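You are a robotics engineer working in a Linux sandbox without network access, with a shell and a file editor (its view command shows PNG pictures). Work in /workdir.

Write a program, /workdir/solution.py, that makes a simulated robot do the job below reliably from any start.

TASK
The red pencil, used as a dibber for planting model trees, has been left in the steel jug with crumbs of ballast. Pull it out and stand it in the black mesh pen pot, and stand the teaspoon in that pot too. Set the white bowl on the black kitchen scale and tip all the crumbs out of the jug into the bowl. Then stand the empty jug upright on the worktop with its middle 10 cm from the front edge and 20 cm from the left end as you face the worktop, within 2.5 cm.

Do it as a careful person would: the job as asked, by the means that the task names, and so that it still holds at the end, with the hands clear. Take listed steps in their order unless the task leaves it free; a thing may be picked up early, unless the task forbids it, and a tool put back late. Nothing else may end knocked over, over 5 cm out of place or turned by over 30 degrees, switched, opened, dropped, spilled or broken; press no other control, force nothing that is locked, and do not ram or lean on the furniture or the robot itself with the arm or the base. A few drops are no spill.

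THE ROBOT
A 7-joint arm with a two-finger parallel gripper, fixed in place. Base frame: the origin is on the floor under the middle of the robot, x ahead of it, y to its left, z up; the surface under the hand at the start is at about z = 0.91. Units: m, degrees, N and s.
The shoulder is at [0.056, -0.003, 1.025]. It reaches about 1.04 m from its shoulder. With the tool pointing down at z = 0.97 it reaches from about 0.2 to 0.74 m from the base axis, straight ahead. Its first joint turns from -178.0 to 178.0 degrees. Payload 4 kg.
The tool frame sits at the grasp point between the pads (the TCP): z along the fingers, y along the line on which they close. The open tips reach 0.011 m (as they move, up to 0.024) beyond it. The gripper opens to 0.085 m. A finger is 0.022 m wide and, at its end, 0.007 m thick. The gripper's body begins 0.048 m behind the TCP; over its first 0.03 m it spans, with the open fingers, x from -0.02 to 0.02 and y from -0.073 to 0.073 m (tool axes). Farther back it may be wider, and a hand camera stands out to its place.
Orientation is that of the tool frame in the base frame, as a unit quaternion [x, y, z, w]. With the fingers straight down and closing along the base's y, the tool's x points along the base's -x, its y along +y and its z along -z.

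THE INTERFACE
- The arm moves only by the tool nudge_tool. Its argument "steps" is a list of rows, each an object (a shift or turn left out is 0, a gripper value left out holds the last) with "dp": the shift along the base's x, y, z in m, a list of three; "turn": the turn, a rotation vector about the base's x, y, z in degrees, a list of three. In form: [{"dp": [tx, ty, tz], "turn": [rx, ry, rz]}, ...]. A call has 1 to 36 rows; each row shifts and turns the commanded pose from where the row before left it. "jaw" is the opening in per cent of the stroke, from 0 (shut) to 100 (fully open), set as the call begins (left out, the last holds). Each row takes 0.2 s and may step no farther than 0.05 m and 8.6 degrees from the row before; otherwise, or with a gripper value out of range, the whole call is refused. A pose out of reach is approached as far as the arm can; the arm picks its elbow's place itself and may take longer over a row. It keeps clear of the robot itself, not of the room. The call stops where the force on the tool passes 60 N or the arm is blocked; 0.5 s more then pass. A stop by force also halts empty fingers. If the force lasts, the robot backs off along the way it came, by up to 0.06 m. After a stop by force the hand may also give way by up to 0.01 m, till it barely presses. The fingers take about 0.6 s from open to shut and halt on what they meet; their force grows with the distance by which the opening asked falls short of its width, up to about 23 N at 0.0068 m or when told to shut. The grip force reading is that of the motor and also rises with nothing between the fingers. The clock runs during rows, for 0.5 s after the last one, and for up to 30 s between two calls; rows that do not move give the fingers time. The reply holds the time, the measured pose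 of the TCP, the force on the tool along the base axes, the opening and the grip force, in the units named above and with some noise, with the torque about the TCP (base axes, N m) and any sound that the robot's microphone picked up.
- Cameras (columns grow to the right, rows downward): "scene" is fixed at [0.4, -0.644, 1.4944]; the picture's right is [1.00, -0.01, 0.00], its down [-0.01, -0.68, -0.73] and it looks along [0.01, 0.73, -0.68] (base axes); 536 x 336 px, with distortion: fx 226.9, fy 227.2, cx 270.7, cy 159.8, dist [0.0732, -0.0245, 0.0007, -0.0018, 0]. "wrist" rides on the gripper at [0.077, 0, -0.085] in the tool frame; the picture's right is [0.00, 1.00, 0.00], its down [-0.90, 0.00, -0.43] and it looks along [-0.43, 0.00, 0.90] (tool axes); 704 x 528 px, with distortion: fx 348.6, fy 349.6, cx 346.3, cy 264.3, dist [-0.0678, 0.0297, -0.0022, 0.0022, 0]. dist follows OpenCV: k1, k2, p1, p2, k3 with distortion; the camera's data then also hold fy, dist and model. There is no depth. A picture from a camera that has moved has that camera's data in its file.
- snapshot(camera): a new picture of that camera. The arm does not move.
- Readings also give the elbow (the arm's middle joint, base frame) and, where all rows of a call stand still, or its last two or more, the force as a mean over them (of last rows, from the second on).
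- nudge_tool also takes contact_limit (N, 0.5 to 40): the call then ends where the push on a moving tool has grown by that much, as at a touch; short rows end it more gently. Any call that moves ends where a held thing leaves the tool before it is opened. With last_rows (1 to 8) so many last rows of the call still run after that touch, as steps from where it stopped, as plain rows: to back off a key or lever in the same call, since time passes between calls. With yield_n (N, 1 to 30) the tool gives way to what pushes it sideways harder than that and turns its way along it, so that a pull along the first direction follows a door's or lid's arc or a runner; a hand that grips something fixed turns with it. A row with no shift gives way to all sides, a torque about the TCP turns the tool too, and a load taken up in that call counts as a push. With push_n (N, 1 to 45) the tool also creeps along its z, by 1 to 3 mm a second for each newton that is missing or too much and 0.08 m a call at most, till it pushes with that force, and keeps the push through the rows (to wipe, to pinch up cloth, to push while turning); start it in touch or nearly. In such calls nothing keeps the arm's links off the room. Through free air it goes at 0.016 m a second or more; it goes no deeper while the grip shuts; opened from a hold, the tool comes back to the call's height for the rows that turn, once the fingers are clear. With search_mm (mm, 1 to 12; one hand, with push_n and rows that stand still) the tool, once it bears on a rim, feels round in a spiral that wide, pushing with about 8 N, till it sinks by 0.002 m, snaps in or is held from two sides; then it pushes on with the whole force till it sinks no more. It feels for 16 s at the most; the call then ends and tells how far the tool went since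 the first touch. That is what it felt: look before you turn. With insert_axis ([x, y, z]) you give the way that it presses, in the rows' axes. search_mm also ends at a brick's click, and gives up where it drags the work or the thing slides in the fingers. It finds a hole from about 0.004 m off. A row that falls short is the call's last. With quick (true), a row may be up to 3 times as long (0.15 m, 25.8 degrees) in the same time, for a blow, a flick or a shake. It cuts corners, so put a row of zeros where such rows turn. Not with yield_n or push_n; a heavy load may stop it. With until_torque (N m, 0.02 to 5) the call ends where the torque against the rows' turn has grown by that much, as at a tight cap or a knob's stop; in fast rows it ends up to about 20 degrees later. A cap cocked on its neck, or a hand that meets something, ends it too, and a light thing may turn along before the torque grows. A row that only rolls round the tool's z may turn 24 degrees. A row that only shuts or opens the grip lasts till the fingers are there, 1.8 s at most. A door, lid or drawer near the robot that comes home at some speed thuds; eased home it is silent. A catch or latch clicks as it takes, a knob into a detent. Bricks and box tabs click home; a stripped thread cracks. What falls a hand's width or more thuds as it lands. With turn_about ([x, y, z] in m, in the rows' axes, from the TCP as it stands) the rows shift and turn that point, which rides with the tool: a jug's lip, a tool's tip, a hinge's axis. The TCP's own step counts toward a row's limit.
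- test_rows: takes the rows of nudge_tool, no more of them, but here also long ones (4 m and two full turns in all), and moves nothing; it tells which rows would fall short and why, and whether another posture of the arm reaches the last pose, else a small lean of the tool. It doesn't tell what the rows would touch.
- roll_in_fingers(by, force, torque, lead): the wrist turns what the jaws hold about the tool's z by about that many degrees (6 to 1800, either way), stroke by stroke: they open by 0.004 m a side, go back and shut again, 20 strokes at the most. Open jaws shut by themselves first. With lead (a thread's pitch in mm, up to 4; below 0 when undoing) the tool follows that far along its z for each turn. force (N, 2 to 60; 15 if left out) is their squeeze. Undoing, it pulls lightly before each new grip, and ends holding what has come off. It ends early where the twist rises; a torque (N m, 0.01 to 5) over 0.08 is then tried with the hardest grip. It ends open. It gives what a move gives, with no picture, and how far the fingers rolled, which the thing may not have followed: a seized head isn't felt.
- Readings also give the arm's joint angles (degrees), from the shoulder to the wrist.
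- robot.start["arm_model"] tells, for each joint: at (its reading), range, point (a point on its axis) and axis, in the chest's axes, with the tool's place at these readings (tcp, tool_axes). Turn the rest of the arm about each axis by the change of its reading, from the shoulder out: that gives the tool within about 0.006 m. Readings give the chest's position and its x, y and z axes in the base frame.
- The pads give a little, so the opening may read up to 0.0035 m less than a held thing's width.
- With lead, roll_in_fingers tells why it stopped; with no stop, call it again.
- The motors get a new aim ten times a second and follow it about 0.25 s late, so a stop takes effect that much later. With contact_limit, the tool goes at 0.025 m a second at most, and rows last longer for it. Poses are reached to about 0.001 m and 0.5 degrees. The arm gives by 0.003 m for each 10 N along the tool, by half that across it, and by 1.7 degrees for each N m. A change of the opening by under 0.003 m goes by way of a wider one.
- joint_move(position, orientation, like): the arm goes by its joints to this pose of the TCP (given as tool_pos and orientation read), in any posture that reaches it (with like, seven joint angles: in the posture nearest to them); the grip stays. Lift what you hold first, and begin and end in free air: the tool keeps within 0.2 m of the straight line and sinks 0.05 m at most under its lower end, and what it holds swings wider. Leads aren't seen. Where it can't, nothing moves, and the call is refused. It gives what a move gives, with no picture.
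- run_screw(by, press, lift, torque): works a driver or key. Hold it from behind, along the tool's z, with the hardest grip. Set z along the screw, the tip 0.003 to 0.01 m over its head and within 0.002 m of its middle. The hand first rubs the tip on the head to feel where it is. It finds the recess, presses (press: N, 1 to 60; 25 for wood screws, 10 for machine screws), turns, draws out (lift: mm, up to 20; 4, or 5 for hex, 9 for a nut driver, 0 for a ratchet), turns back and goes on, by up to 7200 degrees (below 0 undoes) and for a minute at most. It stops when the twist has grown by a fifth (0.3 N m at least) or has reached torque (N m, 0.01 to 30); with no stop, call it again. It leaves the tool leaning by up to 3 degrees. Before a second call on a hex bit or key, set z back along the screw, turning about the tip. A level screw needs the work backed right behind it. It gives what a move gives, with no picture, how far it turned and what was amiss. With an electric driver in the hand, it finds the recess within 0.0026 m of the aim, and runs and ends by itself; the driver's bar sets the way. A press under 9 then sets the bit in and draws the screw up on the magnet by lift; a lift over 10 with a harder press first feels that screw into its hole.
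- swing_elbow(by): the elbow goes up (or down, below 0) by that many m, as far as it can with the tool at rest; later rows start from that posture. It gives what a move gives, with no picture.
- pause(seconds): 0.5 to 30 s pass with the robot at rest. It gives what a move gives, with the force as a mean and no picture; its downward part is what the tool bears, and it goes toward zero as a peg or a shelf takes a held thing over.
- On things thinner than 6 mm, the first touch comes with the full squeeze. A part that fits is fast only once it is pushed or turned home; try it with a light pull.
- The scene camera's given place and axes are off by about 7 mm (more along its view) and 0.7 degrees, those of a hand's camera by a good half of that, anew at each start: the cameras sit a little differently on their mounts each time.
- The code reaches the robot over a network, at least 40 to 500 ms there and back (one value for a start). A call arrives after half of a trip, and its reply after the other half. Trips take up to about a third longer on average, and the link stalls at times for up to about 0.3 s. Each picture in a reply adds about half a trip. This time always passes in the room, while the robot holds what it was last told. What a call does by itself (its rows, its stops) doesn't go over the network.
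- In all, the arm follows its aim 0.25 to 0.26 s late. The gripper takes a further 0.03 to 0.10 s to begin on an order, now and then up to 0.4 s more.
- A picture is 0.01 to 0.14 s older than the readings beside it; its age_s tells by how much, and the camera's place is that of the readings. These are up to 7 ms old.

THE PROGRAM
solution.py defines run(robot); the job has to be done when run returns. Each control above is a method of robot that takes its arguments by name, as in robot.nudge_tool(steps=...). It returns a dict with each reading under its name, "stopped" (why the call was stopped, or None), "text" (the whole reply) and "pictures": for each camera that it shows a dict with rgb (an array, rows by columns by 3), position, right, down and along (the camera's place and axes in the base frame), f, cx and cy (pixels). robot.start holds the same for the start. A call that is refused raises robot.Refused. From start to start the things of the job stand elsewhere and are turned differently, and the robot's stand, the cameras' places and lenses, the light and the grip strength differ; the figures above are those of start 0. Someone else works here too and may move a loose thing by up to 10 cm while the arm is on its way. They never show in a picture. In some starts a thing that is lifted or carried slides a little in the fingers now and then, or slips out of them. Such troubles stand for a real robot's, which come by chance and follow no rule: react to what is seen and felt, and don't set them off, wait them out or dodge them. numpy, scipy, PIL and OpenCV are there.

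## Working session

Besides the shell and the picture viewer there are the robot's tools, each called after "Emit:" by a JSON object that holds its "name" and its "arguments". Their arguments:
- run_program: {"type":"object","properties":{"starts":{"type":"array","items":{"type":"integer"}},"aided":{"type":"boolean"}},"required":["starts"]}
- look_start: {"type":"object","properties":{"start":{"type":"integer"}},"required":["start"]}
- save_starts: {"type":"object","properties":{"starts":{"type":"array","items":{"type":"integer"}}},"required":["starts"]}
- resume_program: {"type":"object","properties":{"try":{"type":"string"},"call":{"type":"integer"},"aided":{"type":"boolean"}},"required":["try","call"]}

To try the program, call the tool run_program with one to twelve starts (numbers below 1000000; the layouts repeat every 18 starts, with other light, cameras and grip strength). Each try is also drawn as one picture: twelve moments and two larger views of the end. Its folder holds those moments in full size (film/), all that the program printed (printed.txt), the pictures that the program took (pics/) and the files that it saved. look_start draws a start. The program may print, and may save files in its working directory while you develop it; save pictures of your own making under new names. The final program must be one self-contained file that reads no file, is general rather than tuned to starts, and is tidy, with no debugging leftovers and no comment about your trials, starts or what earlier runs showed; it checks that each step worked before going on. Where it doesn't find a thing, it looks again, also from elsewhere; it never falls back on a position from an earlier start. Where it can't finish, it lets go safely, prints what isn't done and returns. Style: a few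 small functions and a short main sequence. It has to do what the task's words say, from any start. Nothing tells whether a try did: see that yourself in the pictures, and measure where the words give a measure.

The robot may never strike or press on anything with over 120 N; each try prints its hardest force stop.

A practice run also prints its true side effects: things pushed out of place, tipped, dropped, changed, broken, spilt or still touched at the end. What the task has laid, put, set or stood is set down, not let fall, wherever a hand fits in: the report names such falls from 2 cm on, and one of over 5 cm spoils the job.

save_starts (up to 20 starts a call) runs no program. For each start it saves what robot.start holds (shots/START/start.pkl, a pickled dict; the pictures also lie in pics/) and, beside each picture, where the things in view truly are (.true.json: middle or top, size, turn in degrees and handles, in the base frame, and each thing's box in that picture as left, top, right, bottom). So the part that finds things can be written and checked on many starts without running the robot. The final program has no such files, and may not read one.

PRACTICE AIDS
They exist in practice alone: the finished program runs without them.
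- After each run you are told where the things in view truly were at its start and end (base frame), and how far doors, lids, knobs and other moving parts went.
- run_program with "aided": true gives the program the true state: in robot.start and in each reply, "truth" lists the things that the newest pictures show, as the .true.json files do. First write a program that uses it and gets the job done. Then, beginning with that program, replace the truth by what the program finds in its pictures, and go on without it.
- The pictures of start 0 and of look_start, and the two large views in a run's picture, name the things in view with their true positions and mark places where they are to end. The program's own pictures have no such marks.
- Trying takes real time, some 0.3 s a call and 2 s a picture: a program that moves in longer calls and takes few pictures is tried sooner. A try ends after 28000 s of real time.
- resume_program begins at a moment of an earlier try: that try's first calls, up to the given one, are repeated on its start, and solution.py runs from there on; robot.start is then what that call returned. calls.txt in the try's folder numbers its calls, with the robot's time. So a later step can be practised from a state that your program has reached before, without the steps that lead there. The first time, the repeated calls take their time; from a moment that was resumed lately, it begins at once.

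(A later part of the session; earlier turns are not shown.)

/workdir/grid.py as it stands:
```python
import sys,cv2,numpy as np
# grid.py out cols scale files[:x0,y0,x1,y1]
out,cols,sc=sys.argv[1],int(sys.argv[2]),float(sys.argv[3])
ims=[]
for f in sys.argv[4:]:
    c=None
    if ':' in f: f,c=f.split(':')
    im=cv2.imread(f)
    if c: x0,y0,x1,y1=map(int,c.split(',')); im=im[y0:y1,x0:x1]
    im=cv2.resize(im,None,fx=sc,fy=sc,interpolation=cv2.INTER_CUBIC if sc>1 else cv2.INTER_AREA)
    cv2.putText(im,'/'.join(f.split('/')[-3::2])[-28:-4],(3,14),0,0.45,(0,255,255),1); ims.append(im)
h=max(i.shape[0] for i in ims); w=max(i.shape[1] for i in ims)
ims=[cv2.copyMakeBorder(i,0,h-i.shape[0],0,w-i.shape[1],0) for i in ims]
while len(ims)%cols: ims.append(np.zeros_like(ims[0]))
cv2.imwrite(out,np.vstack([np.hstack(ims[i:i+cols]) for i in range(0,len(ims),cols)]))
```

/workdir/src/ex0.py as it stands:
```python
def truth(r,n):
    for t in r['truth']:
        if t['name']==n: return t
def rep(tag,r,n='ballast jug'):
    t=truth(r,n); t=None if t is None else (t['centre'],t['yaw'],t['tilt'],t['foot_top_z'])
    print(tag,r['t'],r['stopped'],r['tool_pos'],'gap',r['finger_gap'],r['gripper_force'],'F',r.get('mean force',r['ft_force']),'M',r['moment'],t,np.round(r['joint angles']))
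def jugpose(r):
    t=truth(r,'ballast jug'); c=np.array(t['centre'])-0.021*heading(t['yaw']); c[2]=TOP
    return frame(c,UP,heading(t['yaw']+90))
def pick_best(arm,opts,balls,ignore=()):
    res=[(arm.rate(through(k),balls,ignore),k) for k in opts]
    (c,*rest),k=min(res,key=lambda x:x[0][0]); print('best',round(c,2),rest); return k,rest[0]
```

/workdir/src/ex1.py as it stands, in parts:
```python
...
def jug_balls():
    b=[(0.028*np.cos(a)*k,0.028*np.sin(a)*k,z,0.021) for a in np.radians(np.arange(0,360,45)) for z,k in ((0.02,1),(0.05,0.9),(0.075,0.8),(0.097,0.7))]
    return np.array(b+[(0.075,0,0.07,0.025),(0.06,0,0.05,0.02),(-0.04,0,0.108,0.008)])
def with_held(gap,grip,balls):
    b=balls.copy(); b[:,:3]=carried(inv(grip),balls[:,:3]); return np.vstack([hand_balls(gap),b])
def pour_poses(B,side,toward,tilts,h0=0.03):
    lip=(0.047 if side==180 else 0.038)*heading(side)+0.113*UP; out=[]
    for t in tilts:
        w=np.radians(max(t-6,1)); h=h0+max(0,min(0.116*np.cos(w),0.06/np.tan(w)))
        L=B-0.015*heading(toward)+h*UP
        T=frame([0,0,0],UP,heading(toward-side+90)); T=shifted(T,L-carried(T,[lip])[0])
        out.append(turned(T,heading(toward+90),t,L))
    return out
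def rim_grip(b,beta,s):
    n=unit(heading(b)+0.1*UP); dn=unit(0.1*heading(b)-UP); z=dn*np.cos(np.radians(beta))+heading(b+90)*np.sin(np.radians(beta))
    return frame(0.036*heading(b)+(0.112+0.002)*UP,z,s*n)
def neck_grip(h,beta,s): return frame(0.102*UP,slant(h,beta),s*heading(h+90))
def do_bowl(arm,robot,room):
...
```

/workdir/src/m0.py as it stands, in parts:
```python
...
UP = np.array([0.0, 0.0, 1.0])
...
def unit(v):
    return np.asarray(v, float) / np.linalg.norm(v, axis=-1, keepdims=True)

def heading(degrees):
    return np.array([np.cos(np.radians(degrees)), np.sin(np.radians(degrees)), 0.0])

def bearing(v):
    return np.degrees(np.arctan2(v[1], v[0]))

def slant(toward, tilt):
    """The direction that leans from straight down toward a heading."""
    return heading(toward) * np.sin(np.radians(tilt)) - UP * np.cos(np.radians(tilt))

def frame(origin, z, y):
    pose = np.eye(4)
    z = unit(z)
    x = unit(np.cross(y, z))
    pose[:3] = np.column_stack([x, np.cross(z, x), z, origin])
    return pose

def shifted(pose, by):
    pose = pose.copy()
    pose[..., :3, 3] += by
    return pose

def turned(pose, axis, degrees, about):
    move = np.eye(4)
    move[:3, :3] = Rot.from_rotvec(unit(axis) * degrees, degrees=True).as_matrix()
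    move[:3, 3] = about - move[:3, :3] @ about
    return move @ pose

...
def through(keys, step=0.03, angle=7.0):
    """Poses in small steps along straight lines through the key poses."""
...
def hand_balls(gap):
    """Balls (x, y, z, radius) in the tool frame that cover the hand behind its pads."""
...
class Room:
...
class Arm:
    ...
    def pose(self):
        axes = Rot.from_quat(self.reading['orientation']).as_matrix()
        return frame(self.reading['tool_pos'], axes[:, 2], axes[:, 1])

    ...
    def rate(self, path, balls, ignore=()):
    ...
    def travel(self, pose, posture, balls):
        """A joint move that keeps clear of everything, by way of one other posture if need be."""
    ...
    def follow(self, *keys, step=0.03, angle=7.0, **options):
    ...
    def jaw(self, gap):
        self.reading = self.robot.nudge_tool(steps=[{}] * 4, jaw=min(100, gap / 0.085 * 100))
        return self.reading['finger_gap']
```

View /tmp/g.png

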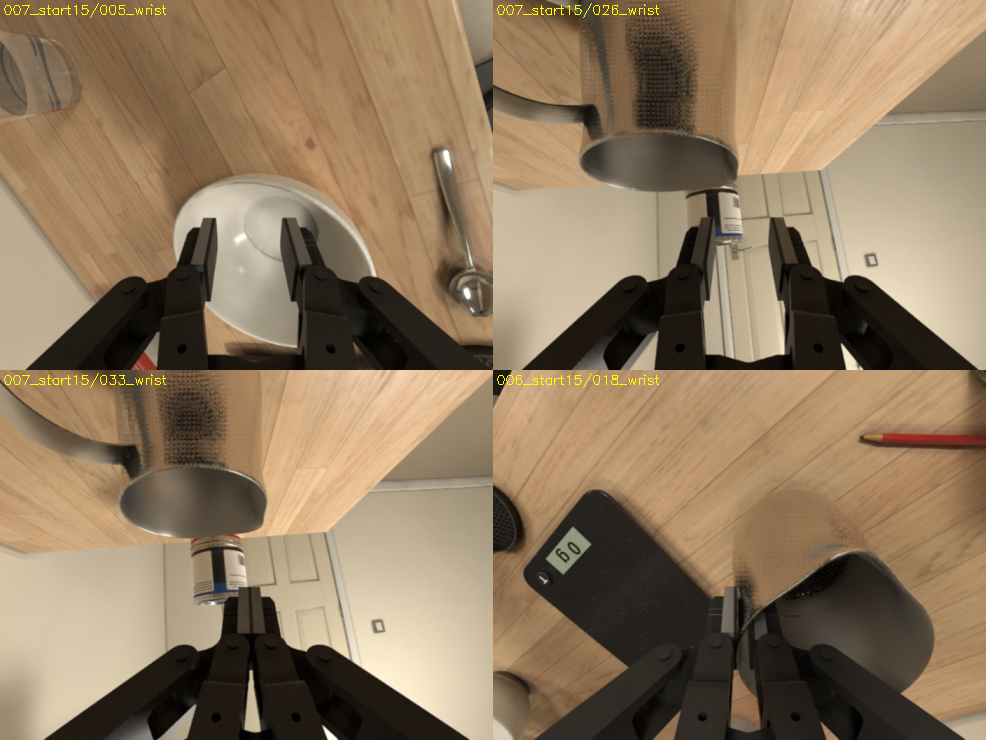

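```bash
cd /workdir; cat src/m0.py src/ex0.py src/ex1.py | sed "s/^            print('   jm'.*$/            pass/; s/^        print('travel'.*$/        pass/" > solution.py; cat >> solution.py <<'E'
def rep(tag,r,n='ballast jug'):
    t=truth(r,n); t=None if t is None else (t['centre'],t['yaw'],t['tilt'])
    print(tag,r['t'],'gap',r['finger_gap'],'Fz',r.get('mean force',r['ft_force'])[2],'M',r['moment'],t)
def tilt_test(arm,axis,about,angles):
    for k in angles:
        arm.follow(turned(arm.pose,axis,k,about),angle=5); rep('tilt%d'%k,arm.reading)
def lift(arm,G):
    for h in (0.01,0.03,0.08):
        arm.follow(shifted(G,h*UP),step=0.01); rep('lift',arm.reading)
def run(robot):
    room=Room(); arm=Arm(robot,room); r=robot.start
    room.posts['tins']=[(0.57,0.398,0.037,1.054)]; room.posts['pot']=[(0.383,0.2,0.04,1.008)]
    J=jugpose(r); c=J[:3,3]; room.posts['jug']=[(c[0],c[1],0.045,1.024)]
    b=230; n=unit(heading(b)+0.1*UP); dn=unit(0.1*heading(b)-UP)
    G=c+0.039*heading(b)+[0,0,0.112-0.012]
    k,q=pick_best(arm,[[shifted(frame(G,dn,s*n),0.05*UP),frame(G,dn,s*n),turned(frame(G,dn,s*n),UP,-40,c),turned(frame(G,dn,s*n),UP,-80,c)] for s in (1,-1)],hand_balls(0.026),['jug'])
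    arm.jaw(0.026); arm.travel(k[0],q,hand_balls(0.026)); robot.snapshot(camera='wrist')
    arm.follow(k[1],contact_limit=5); rep('down',arm.reading); arm.jaw(0); rep('shut',arm.reading)
    lift(arm,k[1])
    arm.follow(shifted(k[2],0.03*UP),shifted(k[3],0.03*UP)); rep('turned',arm.reading)
    arm.follow(shifted(k[3],-0.01*UP),contact_limit=3); rep('set',arm.reading)
    arm.jaw(0.026); arm.follow(shifted(k[3],0.05*UP)); rep('off',arm.reading)
    for kind in ('handle','neck','rim'):
        print(kind)
        J=jugpose(arm.reading); c=J[:3,3]; hd=bearing(J[:3,0])
        if kind=='handle': gs=[frame([0.078,0,0.088],slant(180,55),[0,s,0]) for s in (1,-1)]; op=0.04
        if kind=='neck': gs=[neck_grip(180,55,s) for s in (1,-1)]; op=0.085
        if kind=='rim': gs=[shifted(rim_grip(90,42,s),-0.005*UP) for s in (1,-1)]; op=0.03
        k,q=pick_best(arm,[[shifted(J@g,0.05*UP),J@g] for g in gs],hand_balls(op),['jug'])
        arm.jaw(op); arm.travel(k[0],q,hand_balls(op)); robot.snapshot(camera='wrist')
        arm.follow(k[1],contact_limit=5); rep('down',arm.reading); arm.jaw(0); rep('shut',arm.reading)
        lift(arm,k[1]); robot.snapshot(camera='wrist'); G=arm.pose[:3,3]
        tilt_test(arm,J[:3,1],G,(-30,-30,60)); tilt_test(arm,J[:3,0],G,(30,-30))
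        arm.follow(shifted(k[1],0.02*UP)); arm.follow(shifted(k[1],-0.02*UP),contact_limit=3); rep('set',arm.reading)
        arm.jaw(op); arm.follow(k[0]); rep('off',arm.reading)
E
```

```text
(no output)
```

Emit:
{"name": "run_program", "arguments": {"starts": [3], "aided": true}}

```text
start 3: the program ran to its end; ended at 125 s after 71 calls; force stops 0; side effects: none; picture: runs/008_start3/film.png
truly, at the start (base frame, m): pencil middle [0.617, 0.349, 0.914], turned -131.0 degrees; pen pot middle [0.383, 0.2, 0.959], turned -93.0 degrees; teaspoon middle [0.519, -0.482, 0.917], turned -156.0 degrees; mixing bowl middle [0.63, -0.258, 0.944], turned 108.0 degrees; kitchen scale pan top [0.566, 0.0, 0.928], turned -90.0 degrees; ballast jug middle [0.61, 0.18, 0.968], turned -40.0 degrees; hobby cupboard worktop top [0.638, -0.55, 0.91], turned -90.0 degrees; kitchen scale tare button middle [0.462, -0.055, 0.929], slid to -0.0 (shut 0.0, open 0.002); kitchen scale middle [0.548, 0.0, 0.919], turned -90.0 degrees
truly, at the end (base frame, m): pencil middle [0.617, 0.349, 0.914], turned -131.0 degrees; pen pot middle [0.383, 0.2, 0.959], turned -93.0 degrees; teaspoon middle [0.519, -0.482, 0.917], turned -156.0 degrees; mixing bowl middle [0.63, -0.258, 0.944], turned 108.0 degrees; kitchen scale pan top [0.566, 0.0, 0.928], turned -90.0 degrees; ballast jug middle [0.586, 0.17, 0.968], turned -122.0 degrees; kitchen scale middle [0.548, 0.0, 0.919], turned -90.0 degrees; small enamel tin middle [0.57, 0.398, 1.018], turned -180.0 degrees; small enamel tin middle [0.57, 0.398, 0.946], turned -180.0 degrees; top left hobby cupboard drawer middle [0.575, 0.221, 0.778], slid to 0.0 (shut 0.0, open 0.475); lid middle [0.818, -0.1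, 0.969], turned -90.0 degrees; spares box middle [0.818, -0.1, 0.94], turned -90.0 degrees; second left hobby cupboard drawer middle [0.575, 0.221, 0.634], slid to 0.0 (shut 0.0, open 0.475)
truly, parts that move: kitchen scale tare button slides from 0 (shut) to 2 (open) mm: -0 at the start, -0 to -0 on the way, -0 at the end; top left hobby cupboard drawer slides from 0 (shut) to 475 (open) mm: 0 at the start, 0 to 0 on the way, 0 at the end; second left hobby cupboard drawer slides from 0 (shut) to 475 (open) mm: 0 at the start, 0 to 0 on the way, 0 at the end
 ([0.578, 0.163, 0.997], -109.0, 0)
lift 76.3 gap 0.0788 Fz -2.2 M [0.01, 0.01, -0.01] ([0.578, 0.164, 1.046], -109.0, 0)
tilt-30 78.5 gap 0.0788 Fz -2.7 M [0.1, -0.04, 0.0] ([0.572, 0.145, 1.062], -109.0, 29)
STOP stopped in row 7: the arm was blocked (forearm on something outside); the commanded pose is now the measured one
tilt-30 81.4 gap 0.0788 Fz -2.8 M [0.11, -0.07, 0.0] ([0.558, 0.133, 1.074], -110.0, 55)
tilt60 84.7 gap 0.0788 Fz -2.2 M [-0.02, 0.03, -0.03] ([0.572, 0.173, 1.034], -109.0, 5)
tilt30 86.8 gap 0.0788 Fz -3.3 M [0.04, 0.07, -0.05] ([0.601, 0.164, 1.037], -107.0, 30)
tilt-30 88.8 gap 0.0788 Fz -2.5 M [-0.1, 0.03, -0.01] ([0.573, 0.174, 1.035], -109.0, 5)
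STOP stopped in row 2: the force on the tool changed by as much as was asked; the commanded pose now lies on the row's line, as far along as the tool got
set 91.7 gap 0.0788 Fz -2.8 M [-0.04, -0.02, -0.03] ([0.578, 0.163, 0.968], -109.0, 0)
off 94.4 gap 0.0853 Fz 0.1 M [0.04, -0.02, 0.0] ([0.578, 0.163, 0.968], -109.0, 0)
rim
best 0.33 [array([ -2.0881981 ,  24.62370355,   0.        ,  85.7799278 ,
       -45.85264755,  59.56608523, -84.0611893 ]), np.float64(0.072269330272832), np.float64(53.849137006198035)]
down 102.8 gap 0.0301 Fz -0.3 M [0.01, -0.01, 0.03] ([0.578, 0.163, 0.968], -109.0, 0)
shut 104.5 gap 0.0109 Fz 1.71 M [-0.01, 0.28, 0.0] ([0.579, 0.167, 0.968], -116.0, 1)
lift 105.3 gap 0.0093 Fz -2.1 M [-0.07, 0.03, 0.0] ([0.584, 0.166, 0.971], -116.0, 5)
lift 106.5 gap 0.0093 Fz -3.3 M [-0.06, -0.04, 0.01] ([0.585, 0.167, 0.995], -116.0, 6)
lift 108.2 gap 0.0093 Fz -2.1 M [-0.04, -0.09, 0.02] ([0.584, 0.167, 1.043], -115.0, 5)
tilt-30 110.4 gap 0.0093 Fz -3.5 M [0.07, -0.1, 0.01] ([0.576, 0.142, 1.058], -116.0, 28)
STOP stopped in row 3: the arm was blocked; the commanded pose is now the measured one
tilt-30 112.3 gap 0.0087 Fz -2.2 M [0.05, -0.12, 0.01] ([0.563, 0.142, 1.052], -119.0, 31)
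tilt60 115.6 gap 0.0087 Fz -4.3 M [-0.09, -0.04, -0.01] ([0.583, 0.202, 1.035], -119.0, 29)
tilt30 117.6 gap 0.0087 Fz -3.3 M [-0.09, 0.08, 0.02] ([0.619, 0.189, 1.021], -101.0, 44)
tilt-30 119.7 gap 0.0087 Fz -2.1 M [-0.15, -0.01, 0.02] ([0.582, 0.202, 1.035], -119.0, 30)
STOP stopped in row 1: the force on the tool changed by as much as was asked; the commanded pose now lies on the row's line, as far along as the tool got
set 122.7 gap 0.0087 Fz -2.5 M [-0.07, -0.06, 0.01] ([0.583, 0.169, 0.971], -118.0, 6)
off 125.3 gap 0.0301 Fz 0.4 M [0.05, 0.01, 0.0] ([0.586, 0.17, 0.968], -122.0, 0)
```

```bash
cd /workdir; D=$(ls -d runs/*|tail -1); head -32 $D/printed.txt | cut -c1-130; W=($(ls $D/pics/*wrist.png)); python3 grid.py /tmp/g.png 3 0.6 ${W[3]} ${W[5]} ${W[7]}
```

```text
best 100.55 [array([ 19.5142966 ,  35.8320236 ,   0.        ,  53.83129046,
         2.90577778,  95.25528694, -59.37239232]), np.float64(-0.012942173529656938), np.float64(21.74471305626301)]
down 11.2 gap 0.0261 Fz -0.7 M [-0.01, 0.0, 0.02] ([0.61, 0.18, 0.968], -40.0, 0)
shut 12.9 gap 0.0065 Fz 2.09 M [0.3, -0.22, 0.03] ([0.608, 0.178, 0.969], -40.0, 1)
lift 13.7 gap 0.0057 Fz -3.2 M [-0.06, 0.06, 0.0] ([0.606, 0.177, 0.972], -40.0, 4)
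lift 14.9 gap 0.0057 Fz -2.9 M [-0.05, 0.07, -0.01] ([0.607, 0.177, 0.998], -40.0, 3)
lift 16.6 gap 0.0057 Fz -2.4 M [-0.06, 0.11, 0.05] ([0.603, 0.176, 1.042], -40.0, 3)
STOP stopped in row 2: the arm was blocked (forearm on something outside); the commanded pose is now the measured one
turned 17.5 gap 0.0057 Fz -2.0 M [-0.07, 0.1, -0.01] ([0.603, 0.175, 1.04], -41.0, 4)
STOP stopped in row 12: the force on the tool changed by as much as was asked; the commanded pose now lies on the row's line, as f
set 22.0 gap 0.0057 Fz -2.7 M [0.0, 0.02, 0.0] ([0.586, 0.176, 0.97], -110.0, 2)
off 24.6 gap 0.0257 Fz -0.2 M [0.02, 0.04, -0.02] ([0.585, 0.176, 0.968], -110.0, 0)
handle
best 0.55 [array([-1.54474626e+01,  2.49213627e+01,  1.59027734e-15,  1.00232544e+02,
       -6.21452602e+01,  6.74548920e+01, -6.19416287e+01]), np.float64(0.052041723184192444), np.float64(40.87858993551144)]
down 39.1 gap 0.0399 Fz -0.2 M [0.04, 0.02, 0.01] ([0.585, 0.176, 0.968], -110.0, 0)
shut 41.0 gap 0.0143 Fz 0.14 M [-0.02, 0.04, -0.04] ([0.585, 0.176, 0.968], -110.0, 0)
lift 42.2 gap 0.0143 Fz -3.4 M [-0.17, 0.08, 0.01] ([0.585, 0.175, 0.978], -110.0, 2)
lift 43.2 gap 0.0143 Fz -3.6 M [-0.18, 0.06, 0.0] ([0.585, 0.176, 0.996], -110.0, 3)
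lift 45.1 gap 0.0143 Fz -2.4 M [-0.2, 0.05, -0.02] ([0.584, 0.175, 1.045], -110.0, 4)
tilt-30 47.1 gap 0.0143 Fz -2.3 M [-0.08, 0.05, 0.01] ([0.576, 0.15, 1.021], -110.0, 35)
tilt-30 49.1 gap 0.0143 Fz -2.7 M [0.04, 0.0, -0.01] ([0.564, 0.12, 1.014], -110.0, 65)
tilt60 52.5 gap 0.0143 Fz -3.4 M [-0.18, 0.09, -0.03] ([0.583, 0.172, 1.041], -110.0, 7)
tilt30 54.6 gap 0.0143 Fz -3.2 M [-0.17, 0.17, 0.03] ([0.599, 0.164, 1.041], -114.0, 30)
tilt-30 56.5 gap 0.0143 Fz -3.8 M [-0.22, 0.03, 0.0] ([0.579, 0.17, 1.037], -108.0, 11)
STOP stopped in row 1: the force on the tool changed by as much as was asked; the commanded pose now lies on the row's line, as fa
set 58.6 gap 0.0143 Fz -2.6 M [-0.2, 0.08, -0.01] ([0.581, 0.171, 0.979], -109.0, 10)
off 61.2 gap 0.0402 Fz 0.0 M [0.01, 0.0, 0.02] ([0.578, 0.163, 0.968], -109.0, 0)
neck
best 0.35 [array([ -7.31435193,  25.16909381,   0.        ,  96.75549957,
       -63.54946103,  63.63254664, -68.07348916]), np.float64(0.06604172318419257), np.float64(44.09055505899883)]
down 70.4 gap 0.0853 Fz -1.1 M [0.0, 0.01, -0.02] ([0.578, 0.163, 0.968], -109.0, 0)
```

```bash
cd /workdir; cat src/m0.py src/ex0.py src/ex1.py | sed "s/^            print('   jm'.*$/            pass/; s/^        print('travel'.*$/        pass/" > solution.py; cat >> solution.py <<'E'
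def rep(tag,r,n='ballast jug'):
    t=truth(r,n); t=None if t is None else (t['centre'],t['yaw'],t['tilt'])
    print(tag,r['t'],'gap',r['finger_gap'],'Fz',r.get('mean force',r['ft_force'])[2],'M',r['moment'],t,np.round(r['joint angles']),r.get('sound',''))
def run(robot):
    room=Room(); arm=Arm(robot,room); r=robot.start
    room.posts['tins']=[(0.57,0.398,0.037,1.054)]; room.posts['pot']=[(0.383,0.2,0.04,1.008)]
    J=jugpose(r); c=J[:3,3]; room.posts['jug']=[(c[0],c[1],0.04,1.022)]
    B=do_bowl(arm,robot,room)
    robot.snapshot(camera='scene')
    res=[]; t0=time.time()
    for h in (35,45,55):
      for beta in (50,58):
        for s in (1,-1):
            g=neck_grip(h,beta,s); G=J@g; pre=[shifted(G,0.05*UP),G,shifted(G,0.11*UP)]
            if arm.rate(through(pre),hand_balls(0.085),['jug'])[0]>2: continue
            for side in (h+15,h+30,h+45):
                for toward in range(0,360,15):
                    P=[p@g for p in pour_poses(B,side,toward,range(0,141,20))]
                    x=arm.rate(through([pre[2]]+P,0.05,15),with_held(0.08,g,jug_balls()),['jug'])
                    if x[0]<5: res.append((x,h,beta,s,side,toward,pre,P))
    res.sort(key=lambda x:x[0][0]); print(time.time()-t0,len(res))
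    for x in res[:8]: print(np.round([x[0][0],x[0][2],x[0][3]],3),x[1:6])
    x,h,beta,s,side,toward,k,P=res[0]; g=neck_grip(h,beta,s)
    q=arm.rate(through(k+P),hand_balls(0.085),['jug'])[1]
    arm.jaw(0.085); arm.travel(k[0],q,hand_balls(0.085)); robot.snapshot(camera='wrist')
    arm.follow(k[1],contact_limit=5); rep('down',arm.reading); arm.jaw(0); rep('shut',arm.reading)
    arm.follow(k[2],step=0.01); rep('lift',robot.pause(seconds=2)); robot.snapshot(camera='wrist')
    for t in (0,30,60,80,90,100,110,120,130,140):
        arm.follow(pour_poses(B,side,toward,[t])[0]@g,angle=4); rep('pour%d'%t,robot.pause(seconds=2))
        if t>=90: robot.snapshot(camera='wrist')
    robot.snapshot(camera='scene')
    arm.follow(*P[::-1]); rep('back',robot.pause(seconds=2)); robot.snapshot(camera='wrist')
    arm.follow(k[2]); arm.follow(shifted(k[1],0.02*UP)); arm.follow(shifted(k[1],-0.01*UP),contact_limit=3); rep('set',arm.reading)
    arm.jaw(0.085); arm.follow(k[0]); rep('off',arm.reading); robot.snapshot(camera='wrist')
E
```

```text
(no output)
```

Emit:
{"name": "run_program", "arguments": {"starts": [3], "aided": true}}

```text
start 3: the program ran to its end; ended at 115 s after 60 calls; force stops 0; side effects: none; picture: runs/009_start3/film.png
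truly, at the start (base frame, m): pencil middle [0.617, 0.349, 0.914], turned -131.0 degrees; pen pot middle [0.383, 0.2, 0.959], turned -93.0 degrees; teaspoon middle [0.519, -0.482, 0.917], turned -156.0 degrees; mixing bowl middle [0.63, -0.258, 0.944], turned 108.0 degrees; kitchen scale pan top [0.566, 0.0, 0.928], turned -90.0 degrees; ballast jug middle [0.61, 0.18, 0.968], turned -40.0 degrees; hobby cupboard worktop top [0.638, -0.55, 0.91], turned -90.0 degrees; kitchen scale tare button middle [0.462, -0.055, 0.929], slid to -0.0 (shut 0.0, open 0.002); kitchen scale middle [0.548, 0.0, 0.919], turned -90.0 degrees
truly, at the end (base frame, m): pencil middle [0.617, 0.349, 0.914], turned -131.0 degrees; pen pot middle [0.383, 0.2, 0.959], turned -93.0 degrees; teaspoon middle [0.519, -0.482, 0.917], turned -156.0 degrees; mixing bowl middle [0.569, 0.014, 0.962], turned 107.0 degrees; ballast jug middle [0.649, 0.193, 0.968], turned -28.0 degrees; small enamel tin middle [0.57, 0.398, 1.018], turned -180.0 degrees; small enamel tin middle [0.57, 0.398, 0.946], turned -180.0 degrees; kitchen scale middle [0.548, 0.0, 0.919], turned -90.0 degrees; top left hobby cupboard drawer middle [0.575, 0.221, 0.778], slid to 0.0 (shut 0.0, open 0.475); lid middle [0.818, -0.1, 0.969], turned -90.0 degrees; spares box middle [0.818, -0.1, 0.94], turned -90.0 degrees; second left hobby cupboard drawer middle [0.575, 0.221, 0.634], slid to 0.0 (shut 0.0, open 0.475)
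truly, parts that move: kitchen scale tare button slides from 0 (shut) to 2 (open) mm: -0 at the start, -0 to -0 on the way, -0 at the end; top left hobby cupboard drawer slides from 0 (shut) to 475 (open) mm: 0 at the start, 0 to 0 on the way, 0 at the end; second left hobby cupboard drawer slides from 0 (shut) to 475 (open) mm: 0 at the start, 0 to 0 on the way, 0 at the end
, 58, 1, 65, 90)
[1.8370e+00 1.7000e-02 2.1483e+01] (55, 58, 1, 85, 75)
[ 1.858  0.023 22.89 ] (55, 58, -1, 85, 90)
[ 1.865  0.018 10.831] (55, 58, 1, 100, 75)
[ 1.878  0.025 16.099] (55, 58, -1, 70, 90)
[ 1.888  0.022 14.569] (55, 50, 1, 85, 90)
down 39.7 gap 0.0851 Fz 1.5 M [0.0, 0.0, 0.0] ([0.61, 0.18, 0.968], -40.0, 0) [  14.   17.  -11.  127.  -25.  -23. -159.] 
shut 41.3 gap 0.0795 Fz 1.92 M [-0.1, -0.09, -0.02] ([0.61, 0.179, 0.968], -40.0, 0) [  15.   17.  -11.  127.  -26.  -24. -158.] 
lift 47.4 gap 0.0794 Fz -2.91 M [-0.04, -0.01, 0.0] ([0.609, 0.179, 1.075], -40.0, 0) [  53.    5.   31.  117. -106.   -5.  -80.] 
pour0 55.9 gap 0.0794 Fz -2.9 M [-0.02, 0.03, 0.01] ([0.586, -0.047, 1.085], 20.0, 1) [ -64.   73. -112.   70. -149.  -83.   54.] 
pour30 60.8 gap 0.0794 Fz -2.81 M [0.08, 0.03, 0.0] ([0.586, -0.069, 1.099], 17.0, 30) [ -57.   55. -105.   66. -138.  -92.   53.] 
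pour60 65.8 gap 0.0794 Fz -2.93 M [0.14, -0.02, 0.01] ([0.586, -0.079, 1.068], 10.0, 59) [ -45.   44.  -92.   76. -125.  -93.   47.] 
pour80 70.4 gap 0.0794 Fz -2.63 M [0.11, 0.0, -0.01] ([0.589, -0.065, 1.048], 13.0, 60) [ -31.   40.  -80.   81. -115.  -98.   40.] 
pour90 74.2 gap 0.0794 Fz -2.86 M [0.17, 0.01, 0.03] ([0.59, -0.062, 1.045], 11.0, 70) [ -22.   40.  -74.   83. -111. -101.   36.] 
pour100 78.3 gap 0.0794 Fz -2.92 M [0.17, 0.04, 0.01] ([0.59, -0.059, 1.046], 7.0, 80) [ -12.   40.  -62.   84. -108. -104.   34.] 
pour110 82.4 gap 0.0794 Fz -2.78 M [0.17, 0.04, 0.0] ([0.59, -0.055, 1.054], 4.0, 90) [  -2.   40.  -51.   85. -106. -106.   33.] 
pour120 86.4 gap 0.0794 Fz -2.71 M [0.17, 0.0, -0.04] ([0.589, -0.049, 1.06], 0.0, 100) [   8.   42.  -41.   86. -104. -108.   31.] 
pour130 90.5 gap 0.0794 Fz -2.79 M [0.15, 0.06, 0.01] ([0.59, -0.043, 1.066], -4.0, 110) [  16.   45.  -30.   86. -103. -111.   30.] 
pour140 94.5 gap 0.0794 Fz -2.58 M [0.11, 0.04, 0.02] ([0.59, -0.035, 1.07], -8.0, 120) [  23.   49.  -20.   86. -102. -112.   30.] 
back 102.8 gap 0.0794 Fz -2.49 M [-0.08, 0.02, -0.03] ([0.59, -0.028, 1.096], 18.0, 20) [ -67.   61.  -90.   70. -172.  -78.   70.] 
STOP stopped in row 1: the force on the tool changed by as much as was asked; the commanded pose now lies on the row's line, as far along as the tool got
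set 111.0 gap 0.0794 Fz 1.2 M [-0.07, 0.02, -0.02] ([0.627, 0.186, 0.983], -41.0, 20) [ -27.   37.  -74.  125.  -57.  -49. -112.] 
off 114.5 gap 0.0852 Fz 0.4 M [0.01, 0.0, 0.0] ([0.649, 0.193, 0.968], -28.0, 0) [ -32.   30.  -76.  120.  -68.  -40. -104.]
```

```bash
cd /workdir; D=$(ls -d runs/*|tail -1); head -22 $D/printed.txt | cut -c1-150; W=($(ls $D/pics/*wrist.png)); S=($(ls $D/pics/*scene.png)); python3 grid.py /tmp/g.png 4 0.55 ${W[@]:2:11} ${S[2]}
```

```text
best 0.65 [array([ -21.59826143,   18.04426715,    0.        ,   94.08696133,
          4.35175077,   46.16531413, -100.8147252 ]), np.float64(0.04136342907809211), np.float64(26.084823834168276)]
down 9.8 gap 0.0353 Fz -0.6 M [0.0, 0.0, 0.02] ([0.63, -0.258, 0.944], 108.0, 0) [-21.  24.   2.  96.   3.  38. -99.] 
shut 12.4 gap 0.0128 Fz -0.14 M [0.12, 0.22, 0.03] ([0.633, -0.26, 0.946], 108.0, 1) [-21.  24.   2.  96.   3.  38. -99.] 
lift 15.8 gap 0.0128 Fz -3.05 M [0.13, 0.17, -0.04] ([0.633, -0.26, 0.993], 108.0, 1) [ -22.   21.    1.   92.    4.   45. -100.] 
STOP stopped in row 2: the force on the tool changed by as much as was asked; the commanded pose now lies on the row's line, as far along as the tool 
set 21.4 gap 0.0128 Fz -1.9 M [0.1, 0.14, -0.01] ([0.57, -0.002, 0.963], 108.0, 1) [  15.   13.    0.  110.   23.   44. -149.] 
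off 24.3 gap 0.0355 Fz -0.4 M [-0.03, 0.0, 0.01] ([0.57, -0.003, 0.962], 107.0, 0) [  17.    6.   -1.  104.   20.   56. -148.] 
3.49147891998291 58
[ 1.574  0.025 16.099] (55, 58, 1, 70, 90)
[ 1.683  0.023 11.498] (55, 58, 1, 85, 90)
[ 1.806  0.021 11.498] (35, 58, 1, 65, 90)
[1.8370e+00 1.7000e-02 2.1483e+01] (55, 58, 1, 85, 75)
[ 1.858  0.023 22.89 ] (55, 58, -1, 85, 90)
[ 1.865  0.018 10.831] (55, 58, 1, 100, 75)
[ 1.878  0.025 16.099] (55, 58, -1, 70, 90)
[ 1.888  0.022 14.569] (55, 50, 1, 85, 90)
down 39.7 gap 0.0851 Fz 1.5 M [0.0, 0.0, 0.0] ([0.61, 0.18, 0.968], -40.0, 0) [  14.   17.  -11.  127.  -25.  -23. -159.] 
shut 41.3 gap 0.0795 Fz 1.92 M [-0.1, -0.09, -0.02] ([0.61, 0.179, 0.968], -40.0, 0) [  15.   17.  -11.  127.  -26.  -24. -158.] 
lift 47.4 gap 0.0794 Fz -2.91 M [-0.04, -0.01, 0.0] ([0.609, 0.179, 1.075], -40.0, 0) [  53.    5.   31.  117. -106.   -5.  -80.] 
pour0 55.9 gap 0.0794 Fz -2.9 M [-0.02, 0.03, 0.01] ([0.586, -0.047, 1.085], 20.0, 1) [ -64.   73. -112.   70. -149.  -83.   54.] 
pour30 60.8 gap 0.0794 Fz -2.81 M [0.08, 0.03, 0.0] ([0.586, -0.069, 1.099], 17.0, 30) [ -57.   55. -105.   66. -138.  -92.   53.] 
```

View /tmp/g.png

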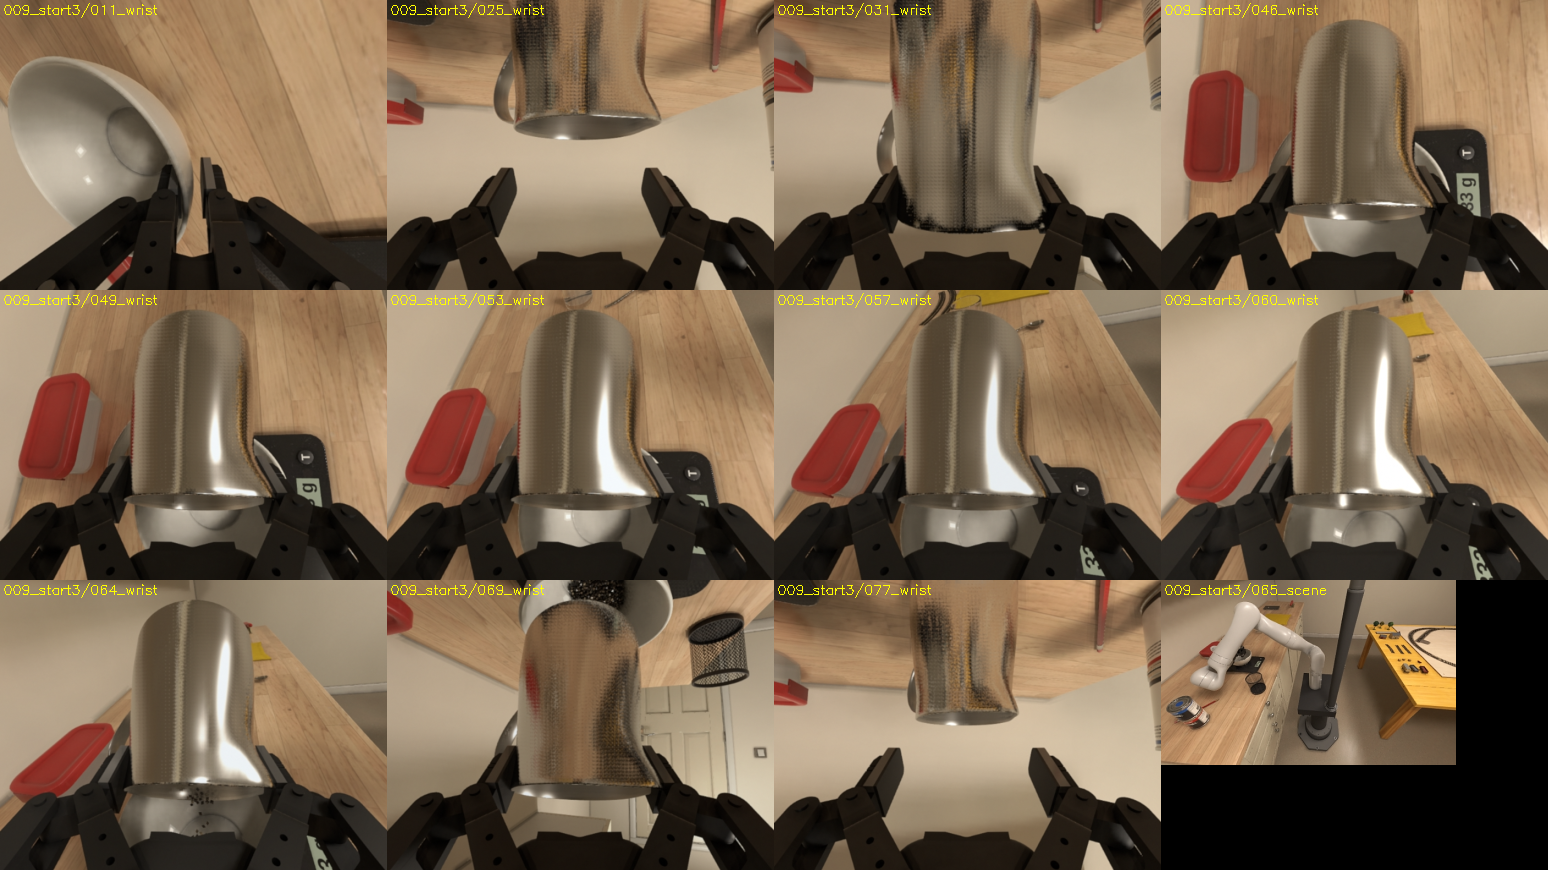

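```bash
cd /workdir; sed -n 14,28p runs/009_start3/calls.txt | tr '\n' ';'; cat src/m0.py src/ex0.py src/ex1.py | sed "s/^            print('   jm'.*$/            pass/; s/^        print('travel'.*$/        pass/" > solution.py; cat >> solution.py <<'E'
def rep(tag,r,n='ballast jug'):
    t=truth(r,n); t=None if t is None else (t['centre'],t['yaw'],t['tilt'])
    print(tag,r['t'],'gap',r['finger_gap'],'M',r['moment'],t,np.round(r['joint angles']))
def run(robot):
    room=Room(); arm=Arm(robot,room); r=robot.start
    J=jugpose(r); c=J[:3,3]
    G=J@neck_grip(50,55,-1); 
    H=shifted(turned(G,UP,60,c),[0.5-c[0],0.1-c[1],0.1])
    k=[shifted(G,0.05*UP),G,shifted(G,0.1*UP)]
    q=arm.rate(through(k),hand_balls(0.085))[1]
    arm.travel(k[0],q,hand_balls(0.085)); robot.snapshot(camera='wrist')
    J=jugpose(robot.snapshot(camera='wrist')); G=J@neck_grip(50,55,-1)
    arm.follow(shifted(G,0.05*UP)); arm.follow(G,contact_limit=5); rep('down',arm.reading); arm.jaw(0); rep('shut',arm.reading)
    arm.follow(shifted(G,0.1*UP)); rep('lift',arm.reading); robot.snapshot(camera='wrist')
    ax=heading(bearing(H[:3,2])+90)
    q=arm.rate(through([H]+[turned(H,ax,t,H[:3,3]) for t in (30,60,90)]),hand_balls(0.085))[1]
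    arm.travel(H,q,hand_balls(0.085)); rep('there',arm.reading)
    for t in (30,50,60,70,80,90,100,60,0,50,90,0):
        arm.follow(turned(H,ax,t,H[:3,3]),angle=4); rep('tilt%d'%t,robot.pause(seconds=2))
    robot.snapshot(camera='wrist')
E
```

```text
14 25.5 s nudge_tool;15 25.6 s snapshot;16 31.0 s nudge_tool;17 34.8 s joint_move;18 36.8 s joint_move;19 37.0 s snapshot;20 39.7 s nudge_tool;21 41.3 s nudge_tool;22 44.8 s nudge_tool;23 47.4 s pause;24 47.5 s snapshot;25 53.3 s nudge_tool;26 55.9 s pause;27 58.2 s nudge_tool;28 60.8 s pause;
```

Emit:
{"name": "run_program", "arguments": {"starts": [3,16,5], "aided": true}}

```text
start 3: the program ran to its end; ended at 90 s after 38 calls; force stops 0; side effects: ballast jug is still touched; picture: runs/010_start3/film.png
truly, at the start (base frame, m): pencil middle [0.617, 0.349, 0.914], turned -131.0 degrees; pen pot middle [0.383, 0.2, 0.959], turned -93.0 degrees; teaspoon middle [0.519, -0.482, 0.917], turned -156.0 degrees; mixing bowl middle [0.63, -0.258, 0.944], turned 108.0 degrees; kitchen scale pan top [0.566, 0.0, 0.928], turned -90.0 degrees; ballast jug middle [0.61, 0.18, 0.968], turned -40.0 degrees; hobby cupboard worktop top [0.638, -0.55, 0.91], turned -90.0 degrees; kitchen scale tare button middle [0.462, -0.055, 0.929], slid to -0.0 (shut 0.0, open 0.002); kitchen scale middle [0.548, 0.0, 0.919], turned -90.0 degrees
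truly, at the end (base frame, m): pencil middle [0.617, 0.349, 0.914], turned -131.0 degrees; pen pot middle [0.383, 0.2, 0.959], turned -93.0 degrees; teaspoon middle [0.519, -0.482, 0.917], turned -156.0 degrees; mixing bowl middle [0.63, -0.258, 0.944], turned 108.0 degrees; ballast jug middle [0.522, 0.115, 1.091], turned 15.0 degrees; kitchen scale middle [0.548, 0.0, 0.919], turned -90.0 degrees; small enamel tin middle [0.57, 0.398, 1.018], turned -180.0 degrees; small enamel tin middle [0.57, 0.398, 0.946], turned -180.0 degrees; top left hobby cupboard drawer middle [0.575, 0.221, 0.778], slid to 0.0 (shut 0.0, open 0.475); lid middle [0.818, -0.1, 0.969], turned -90.0 degrees; spares box middle [0.818, -0.1, 0.94], turned -90.0 degrees
truly, parts that move: kitchen scale tare button slides from 0 (shut) to 2 (open) mm: -0 at the start, -0 to -0 on the way, -0 at the end; top left hobby cupboard drawer slides from 0 (shut) to 475 (open) mm: 0 at the start, 0 to 0 on the way, 0 at the end; second left hobby cupboard drawer slides from 0 (shut) to 475 (open) mm: 0 at the start, 0 to 0 on the way, 0 at the end
down 10.8 gap 0.0852 M [0.0, 0.0, -0.02] ([0.61, 0.18, 0.968], -40.0, 0) [ -21.   33.  -68.  122.  114.   49. -112.]
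shut 12.6 gap 0.0789 M [0.03, 0.01, 0.0] ([0.61, 0.18, 0.968], -40.0, 0) [ -21.   33.  -68.  122.  114.   49. -112.]
lift 14.0 gap 0.0789 M [0.02, 0.02, 0.02] ([0.61, 0.18, 1.068], -40.0, 0) [-31.  21. -76. 111.  87.  39. -87.]
there 29.6 gap 0.0819 M [-0.05, 0.04, -0.02] ([0.523, 0.115, 1.089], 15.0, 17) [ 27.  22.  66. 105. -69.  96. 123.]
tilt30 34.6 gap 0.0819 M [0.01, 0.02, 0.04] ([0.518, 0.102, 1.083], 16.0, 14) [ 48.  21.  74.  88. -45.  89.  97.]
tilt50 38.9 gap 0.0819 M [0.07, 0.02, 0.01] ([0.514, 0.092, 1.082], 12.0, 33) [ 54.  29.  77.  76. -34.  96.  87.]
tilt60 42.9 gap 0.0819 M [0.08, -0.02, 0.0] ([0.513, 0.087, 1.082], 9.0, 44) [ 56.  34.  78.  70. -29. 100.  85.]
tilt70 46.7 gap 0.0819 M [0.11, -0.03, 0.01] ([0.512, 0.082, 1.084], 5.0, 53) [ 55.  39.  78.  64. -24. 105.  82.]
tilt80 50.6 gap 0.0819 M [0.1, -0.03, -0.01] ([0.51, 0.077, 1.087], 0.0, 63) [ 55.  44.  77.  58. -19. 110.  82.]
tilt90 54.4 gap 0.0819 M [0.14, -0.03, -0.02] ([0.508, 0.075, 1.09], -7.0, 73) [ 55.  50.  78.  54. -15. 114.  82.]
tilt100 58.4 gap 0.0819 M [0.15, -0.04, 0.01] ([0.507, 0.071, 1.094], -13.0, 83) [ 55.  55.  78.  50. -10. 117.  83.]
tilt60 63.7 gap 0.0819 M [0.05, -0.01, 0.02] ([0.512, 0.086, 1.082], 9.0, 44) [ 56.  34.  77.  70. -28. 100.  84.]
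tilt0 70.2 gap 0.0819 M [-0.07, 0.02, 0.0] ([0.524, 0.115, 1.09], 16.0, 17) [ 25.  21.  63. 105. -69.  96. 123.]
tilt50 76.0 gap 0.0819 M [0.05, 0.0, 0.04] ([0.514, 0.094, 1.081], 12.0, 33) [ 54.  28.  75.  76. -32.  95.  86.]
tilt90 81.5 gap 0.0819 M [0.11, -0.04, -0.03] ([0.51, 0.074, 1.09], -7.0, 73) [ 54.  49.  76.  53. -14. 114.  81.]
tilt0 89.4 gap 0.0819 M [-0.1, 0.01, 0.04] ([0.522, 0.115, 1.091], 15.0, 17) [ 26.  21.  64. 106. -69.  95. 123.]

start 16: the program crashed; ended at 18 s after 11 calls; force stops 0; side effects: ballast jug is still touched; picture: runs/010_start16/film.png
truly, at the start (base frame, m): pencil middle [0.617, 0.349, 0.914], turned -131.0 degrees; pen pot middle [0.409, 0.192, 0.959], turned 94.0 degrees; teaspoon middle [0.438, -0.44, 0.917], turned -113.0 degrees; mixing bowl middle [0.646, -0.274, 0.944], turned -80.0 degrees; kitchen scale pan top [0.566, 0.0, 0.928], turned -90.0 degrees; ballast jug middle [0.675, 0.202, 0.968], turned -40.0 degrees; kitchen scale tare button middle [0.462, -0.055, 0.929], slid to -0.0 (shut 0.0, open 0.002); kitchen scale middle [0.548, 0.0, 0.919], turned -90.0 degrees; small enamel tin middle [0.57, 0.398, 1.018], turned -180.0 degrees
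truly, at the end (base frame, m): pencil middle [0.617, 0.349, 0.914], turned -131.0 degrees; pen pot middle [0.409, 0.192, 0.959], turned 94.0 degrees; teaspoon middle [0.438, -0.44, 0.917], turned -113.0 degrees; kitchen scale pan top [0.566, 0.0, 0.928], turned -90.0 degrees; ballast jug middle [0.676, 0.202, 1.065], turned -40.0 degrees; small enamel tin middle [0.57, 0.398, 1.018], turned -180.0 degrees; small enamel tin middle [0.57, 0.398, 0.946], turned -180.0 degrees; kitchen scale middle [0.548, 0.0, 0.919], turned -90.0 degrees; lid middle [0.818, -0.1, 0.969], turned -90.0 degrees; spares box middle [0.818, -0.1, 0.94], turned -90.0 degrees
truly, parts that move: kitchen scale tare button slides from 0 (shut) to 2 (open) mm: -0 at the start, -0 to -0 on the way, -0 at the end; second left hobby cupboard drawer slides from 0 (shut) to 475 (open) mm: 0 at the start, 0 to 0 on the way, 0 at the end
down 13.9 gap 0.0851 M [0.02, -0.01, 0.03] ([0.675, 0.202, 0.968], -40.0, 0) [-12.  35. -55. 110. -69. -41.  73.]
shut 15.5 gap 0.079 M [0.01, 0.01, 0.0] ([0.675, 0.202, 0.968], -40.0, 0) [-12.  35. -55. 110. -68. -41.  73.]
lift 17.0 gap 0.079 M [0.02, -0.02, 0.05] ([0.676, 0.201, 1.064], -40.0, 0) [-16.  26. -60. 101. -95. -37.  99.]
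Traceback (most recent call last):
  File "solution.py", line 246, in run
    arm.travel(H,q,hand_balls(0.085)); rep('there',arm.reading)
    ~~~~~~~~~~^^^^^^^^^^^^^^^^^^^^^^^
  File "solution.py", line 167, in travel
    self.reading = self.robot.joint_move(position=p[:3, 3].tolist(), orientation=Rot.from_matrix(p[:3, :3]).as_quat().tolist(), like=q.tolist())
                   ~~~~~~~~~~~~~~~~~~~~~^^^^^^^^^^^^^^^^^^^^^^^^^^^^^^^^^^^^^^^^^^^^^^^^^^^^^^^^^^^^^^^^^^^^^^^^^^^^^^^^^^^^^^^^^^^^^^^^^^^^^^^^
Refused: it found no way there; nothing moved

start 5: the program ran to its end; ended at 107 s after 39 calls; force stops 0; side effects: pen pot was pushed out of place; ballast jug is still touched; picture: runs/010_start5/film.png
truly, at the start (base frame, m): pencil middle [0.667, 0.299, 0.914], turned -131.0 degrees; pen pot middle [0.421, 0.126, 0.959], turned -57.0 degrees; teaspoon middle [0.51, -0.638, 0.917], turned 60.0 degrees; mixing bowl middle [0.607, -0.317, 0.944], turned -165.0 degrees; kitchen scale pan top [0.616, -0.05, 0.928], turned -90.0 degrees; ballast jug middle [0.723, 0.148, 0.968], turned -40.0 degrees; hobby cupboard worktop top [0.688, -0.6, 0.91], turned -90.0 degrees; kitchen scale tare button middle [0.512, -0.105, 0.929], slid to -0.0 (shut 0.0, open 0.002); kitchen scale middle [0.598, -0.05, 0.919], turned -90.0 degrees
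truly, at the end (base frame, m): pencil middle [0.667, 0.299, 0.914], turned -131.0 degrees; pen pot middle [0.468, 0.186, 0.959], turned -25.0 degrees; teaspoon middle [0.51, -0.638, 0.917], turned 60.0 degrees; mixing bowl middle [0.607, -0.317, 0.944], turned -165.0 degrees; ballast jug middle [0.519, 0.107, 1.065], turned 22.0 degrees; kitchen scale middle [0.598, -0.05, 0.919], turned -90.0 degrees; small enamel tin middle [0.62, 0.348, 1.018], turned -180.0 degrees; small enamel tin middle [0.62, 0.348, 0.946], turned -180.0 degrees; top left hobby cupboard drawer middle [0.625, 0.171, 0.778], slid to 0.0 (shut 0.0, open 0.475)
truly, parts that move: kitchen scale tare button slides from 0 (shut) to 2 (open) mm: -0 at the start, -0 to -0 on the way, -0 at the end; top left hobby cupboard drawer slides from 0 (shut) to 475 (open) mm: 0 at the start, 0 to 0 on the way, 0 at the end; second left hobby cupboard drawer slides from 0 (shut) to 475 (open) mm: 0 at the start, 0 to 0 on the way, 0 at the end
down 16.5 gap 0.0855 M [0.0, -0.01, -0.03] ([0.723, 0.148, 0.968], -40.0, 0) [ -19.   38.  -54.  106.  113.   34. -101.]
shut 18.9 gap 0.0787 M [0.02, 0.01, 0.01] ([0.723, 0.148, 0.968], -40.0, 0) [ -19.   37.  -54.  106.  112.   34. -100.]
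lift 20.8 gap 0.0785 M [0.01, 0.04, 0.01] ([0.724, 0.149, 1.065], -39.0, 0) [-22.  29. -58.  96.  81.  32. -70.]
there 36.4 gap 0.0785 M [0.01, 0.03, 0.03] ([0.52, 0.107, 1.065], 22.0, 0) [ 27.  22.  66. 105. -69.  96. 123.]
tilt30 42.1 gap 0.0785 M [0.08, -0.03, -0.01] ([0.509, 0.084, 1.065], 18.0, 30) [ 49.  21.  75.  89. -45.  89.  98.]
tilt50 47.4 gap 0.0785 M [0.13, -0.05, 0.0] ([0.506, 0.07, 1.072], 9.0, 51) [ 54.  29.  77.  76. -33.  96.  87.]
tilt60 52.0 gap 0.0785 M [0.18, -0.07, -0.04] ([0.503, 0.063, 1.078], 4.0, 60) [ 55.  34.  77.  70. -28. 100.  84.]
tilt70 56.6 gap 0.0785 M [0.16, -0.06, 0.04] ([0.501, 0.057, 1.083], -3.0, 70) [ 55.  39.  78.  64. -24. 105.  83.]
tilt80 61.2 gap 0.0785 M [0.15, -0.05, -0.01] ([0.501, 0.054, 1.09], -11.0, 80) [ 55.  44.  78.  59. -19. 109.  81.]
tilt90 65.9 gap 0.0785 M [0.2, -0.08, -0.01] ([0.498, 0.051, 1.098], -20.0, 90) [ 56.  50.  79.  54. -15. 113.  82.]
tilt100 70.5 gap 0.0785 M [0.15, -0.05, 0.02] ([0.498, 0.05, 1.106], -29.0, 100) [ 54.  56.  78.  49. -10. 118.  83.]
tilt60 76.7 gap 0.0785 M [0.15, -0.07, 0.02] ([0.504, 0.062, 1.077], 4.0, 60) [ 55.  34.  78.  70. -29. 100.  84.]
tilt0 83.8 gap 0.0785 M [-0.02, 0.02, 0.03] ([0.519, 0.107, 1.065], 22.0, 1) [ 27.  21.  65. 105. -69.  95. 123.]
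tilt50 90.6 gap 0.0785 M [0.12, -0.08, -0.01] ([0.506, 0.07, 1.072], 10.0, 50) [ 54.  28.  76.  76. -33.  96.  86.]
tilt90 97.0 gap 0.0785 M [0.2, -0.07, 0.01] ([0.5, 0.05, 1.099], -20.0, 91) [ 54.  50.  76.  54. -14. 114.  81.]
tilt0 105.6 gap 0.0785 M [-0.02, 0.04, 0.0] ([0.519, 0.107, 1.065], 22.0, 0) [ 25.  20.  62. 105. -68.  94. 123.]
```

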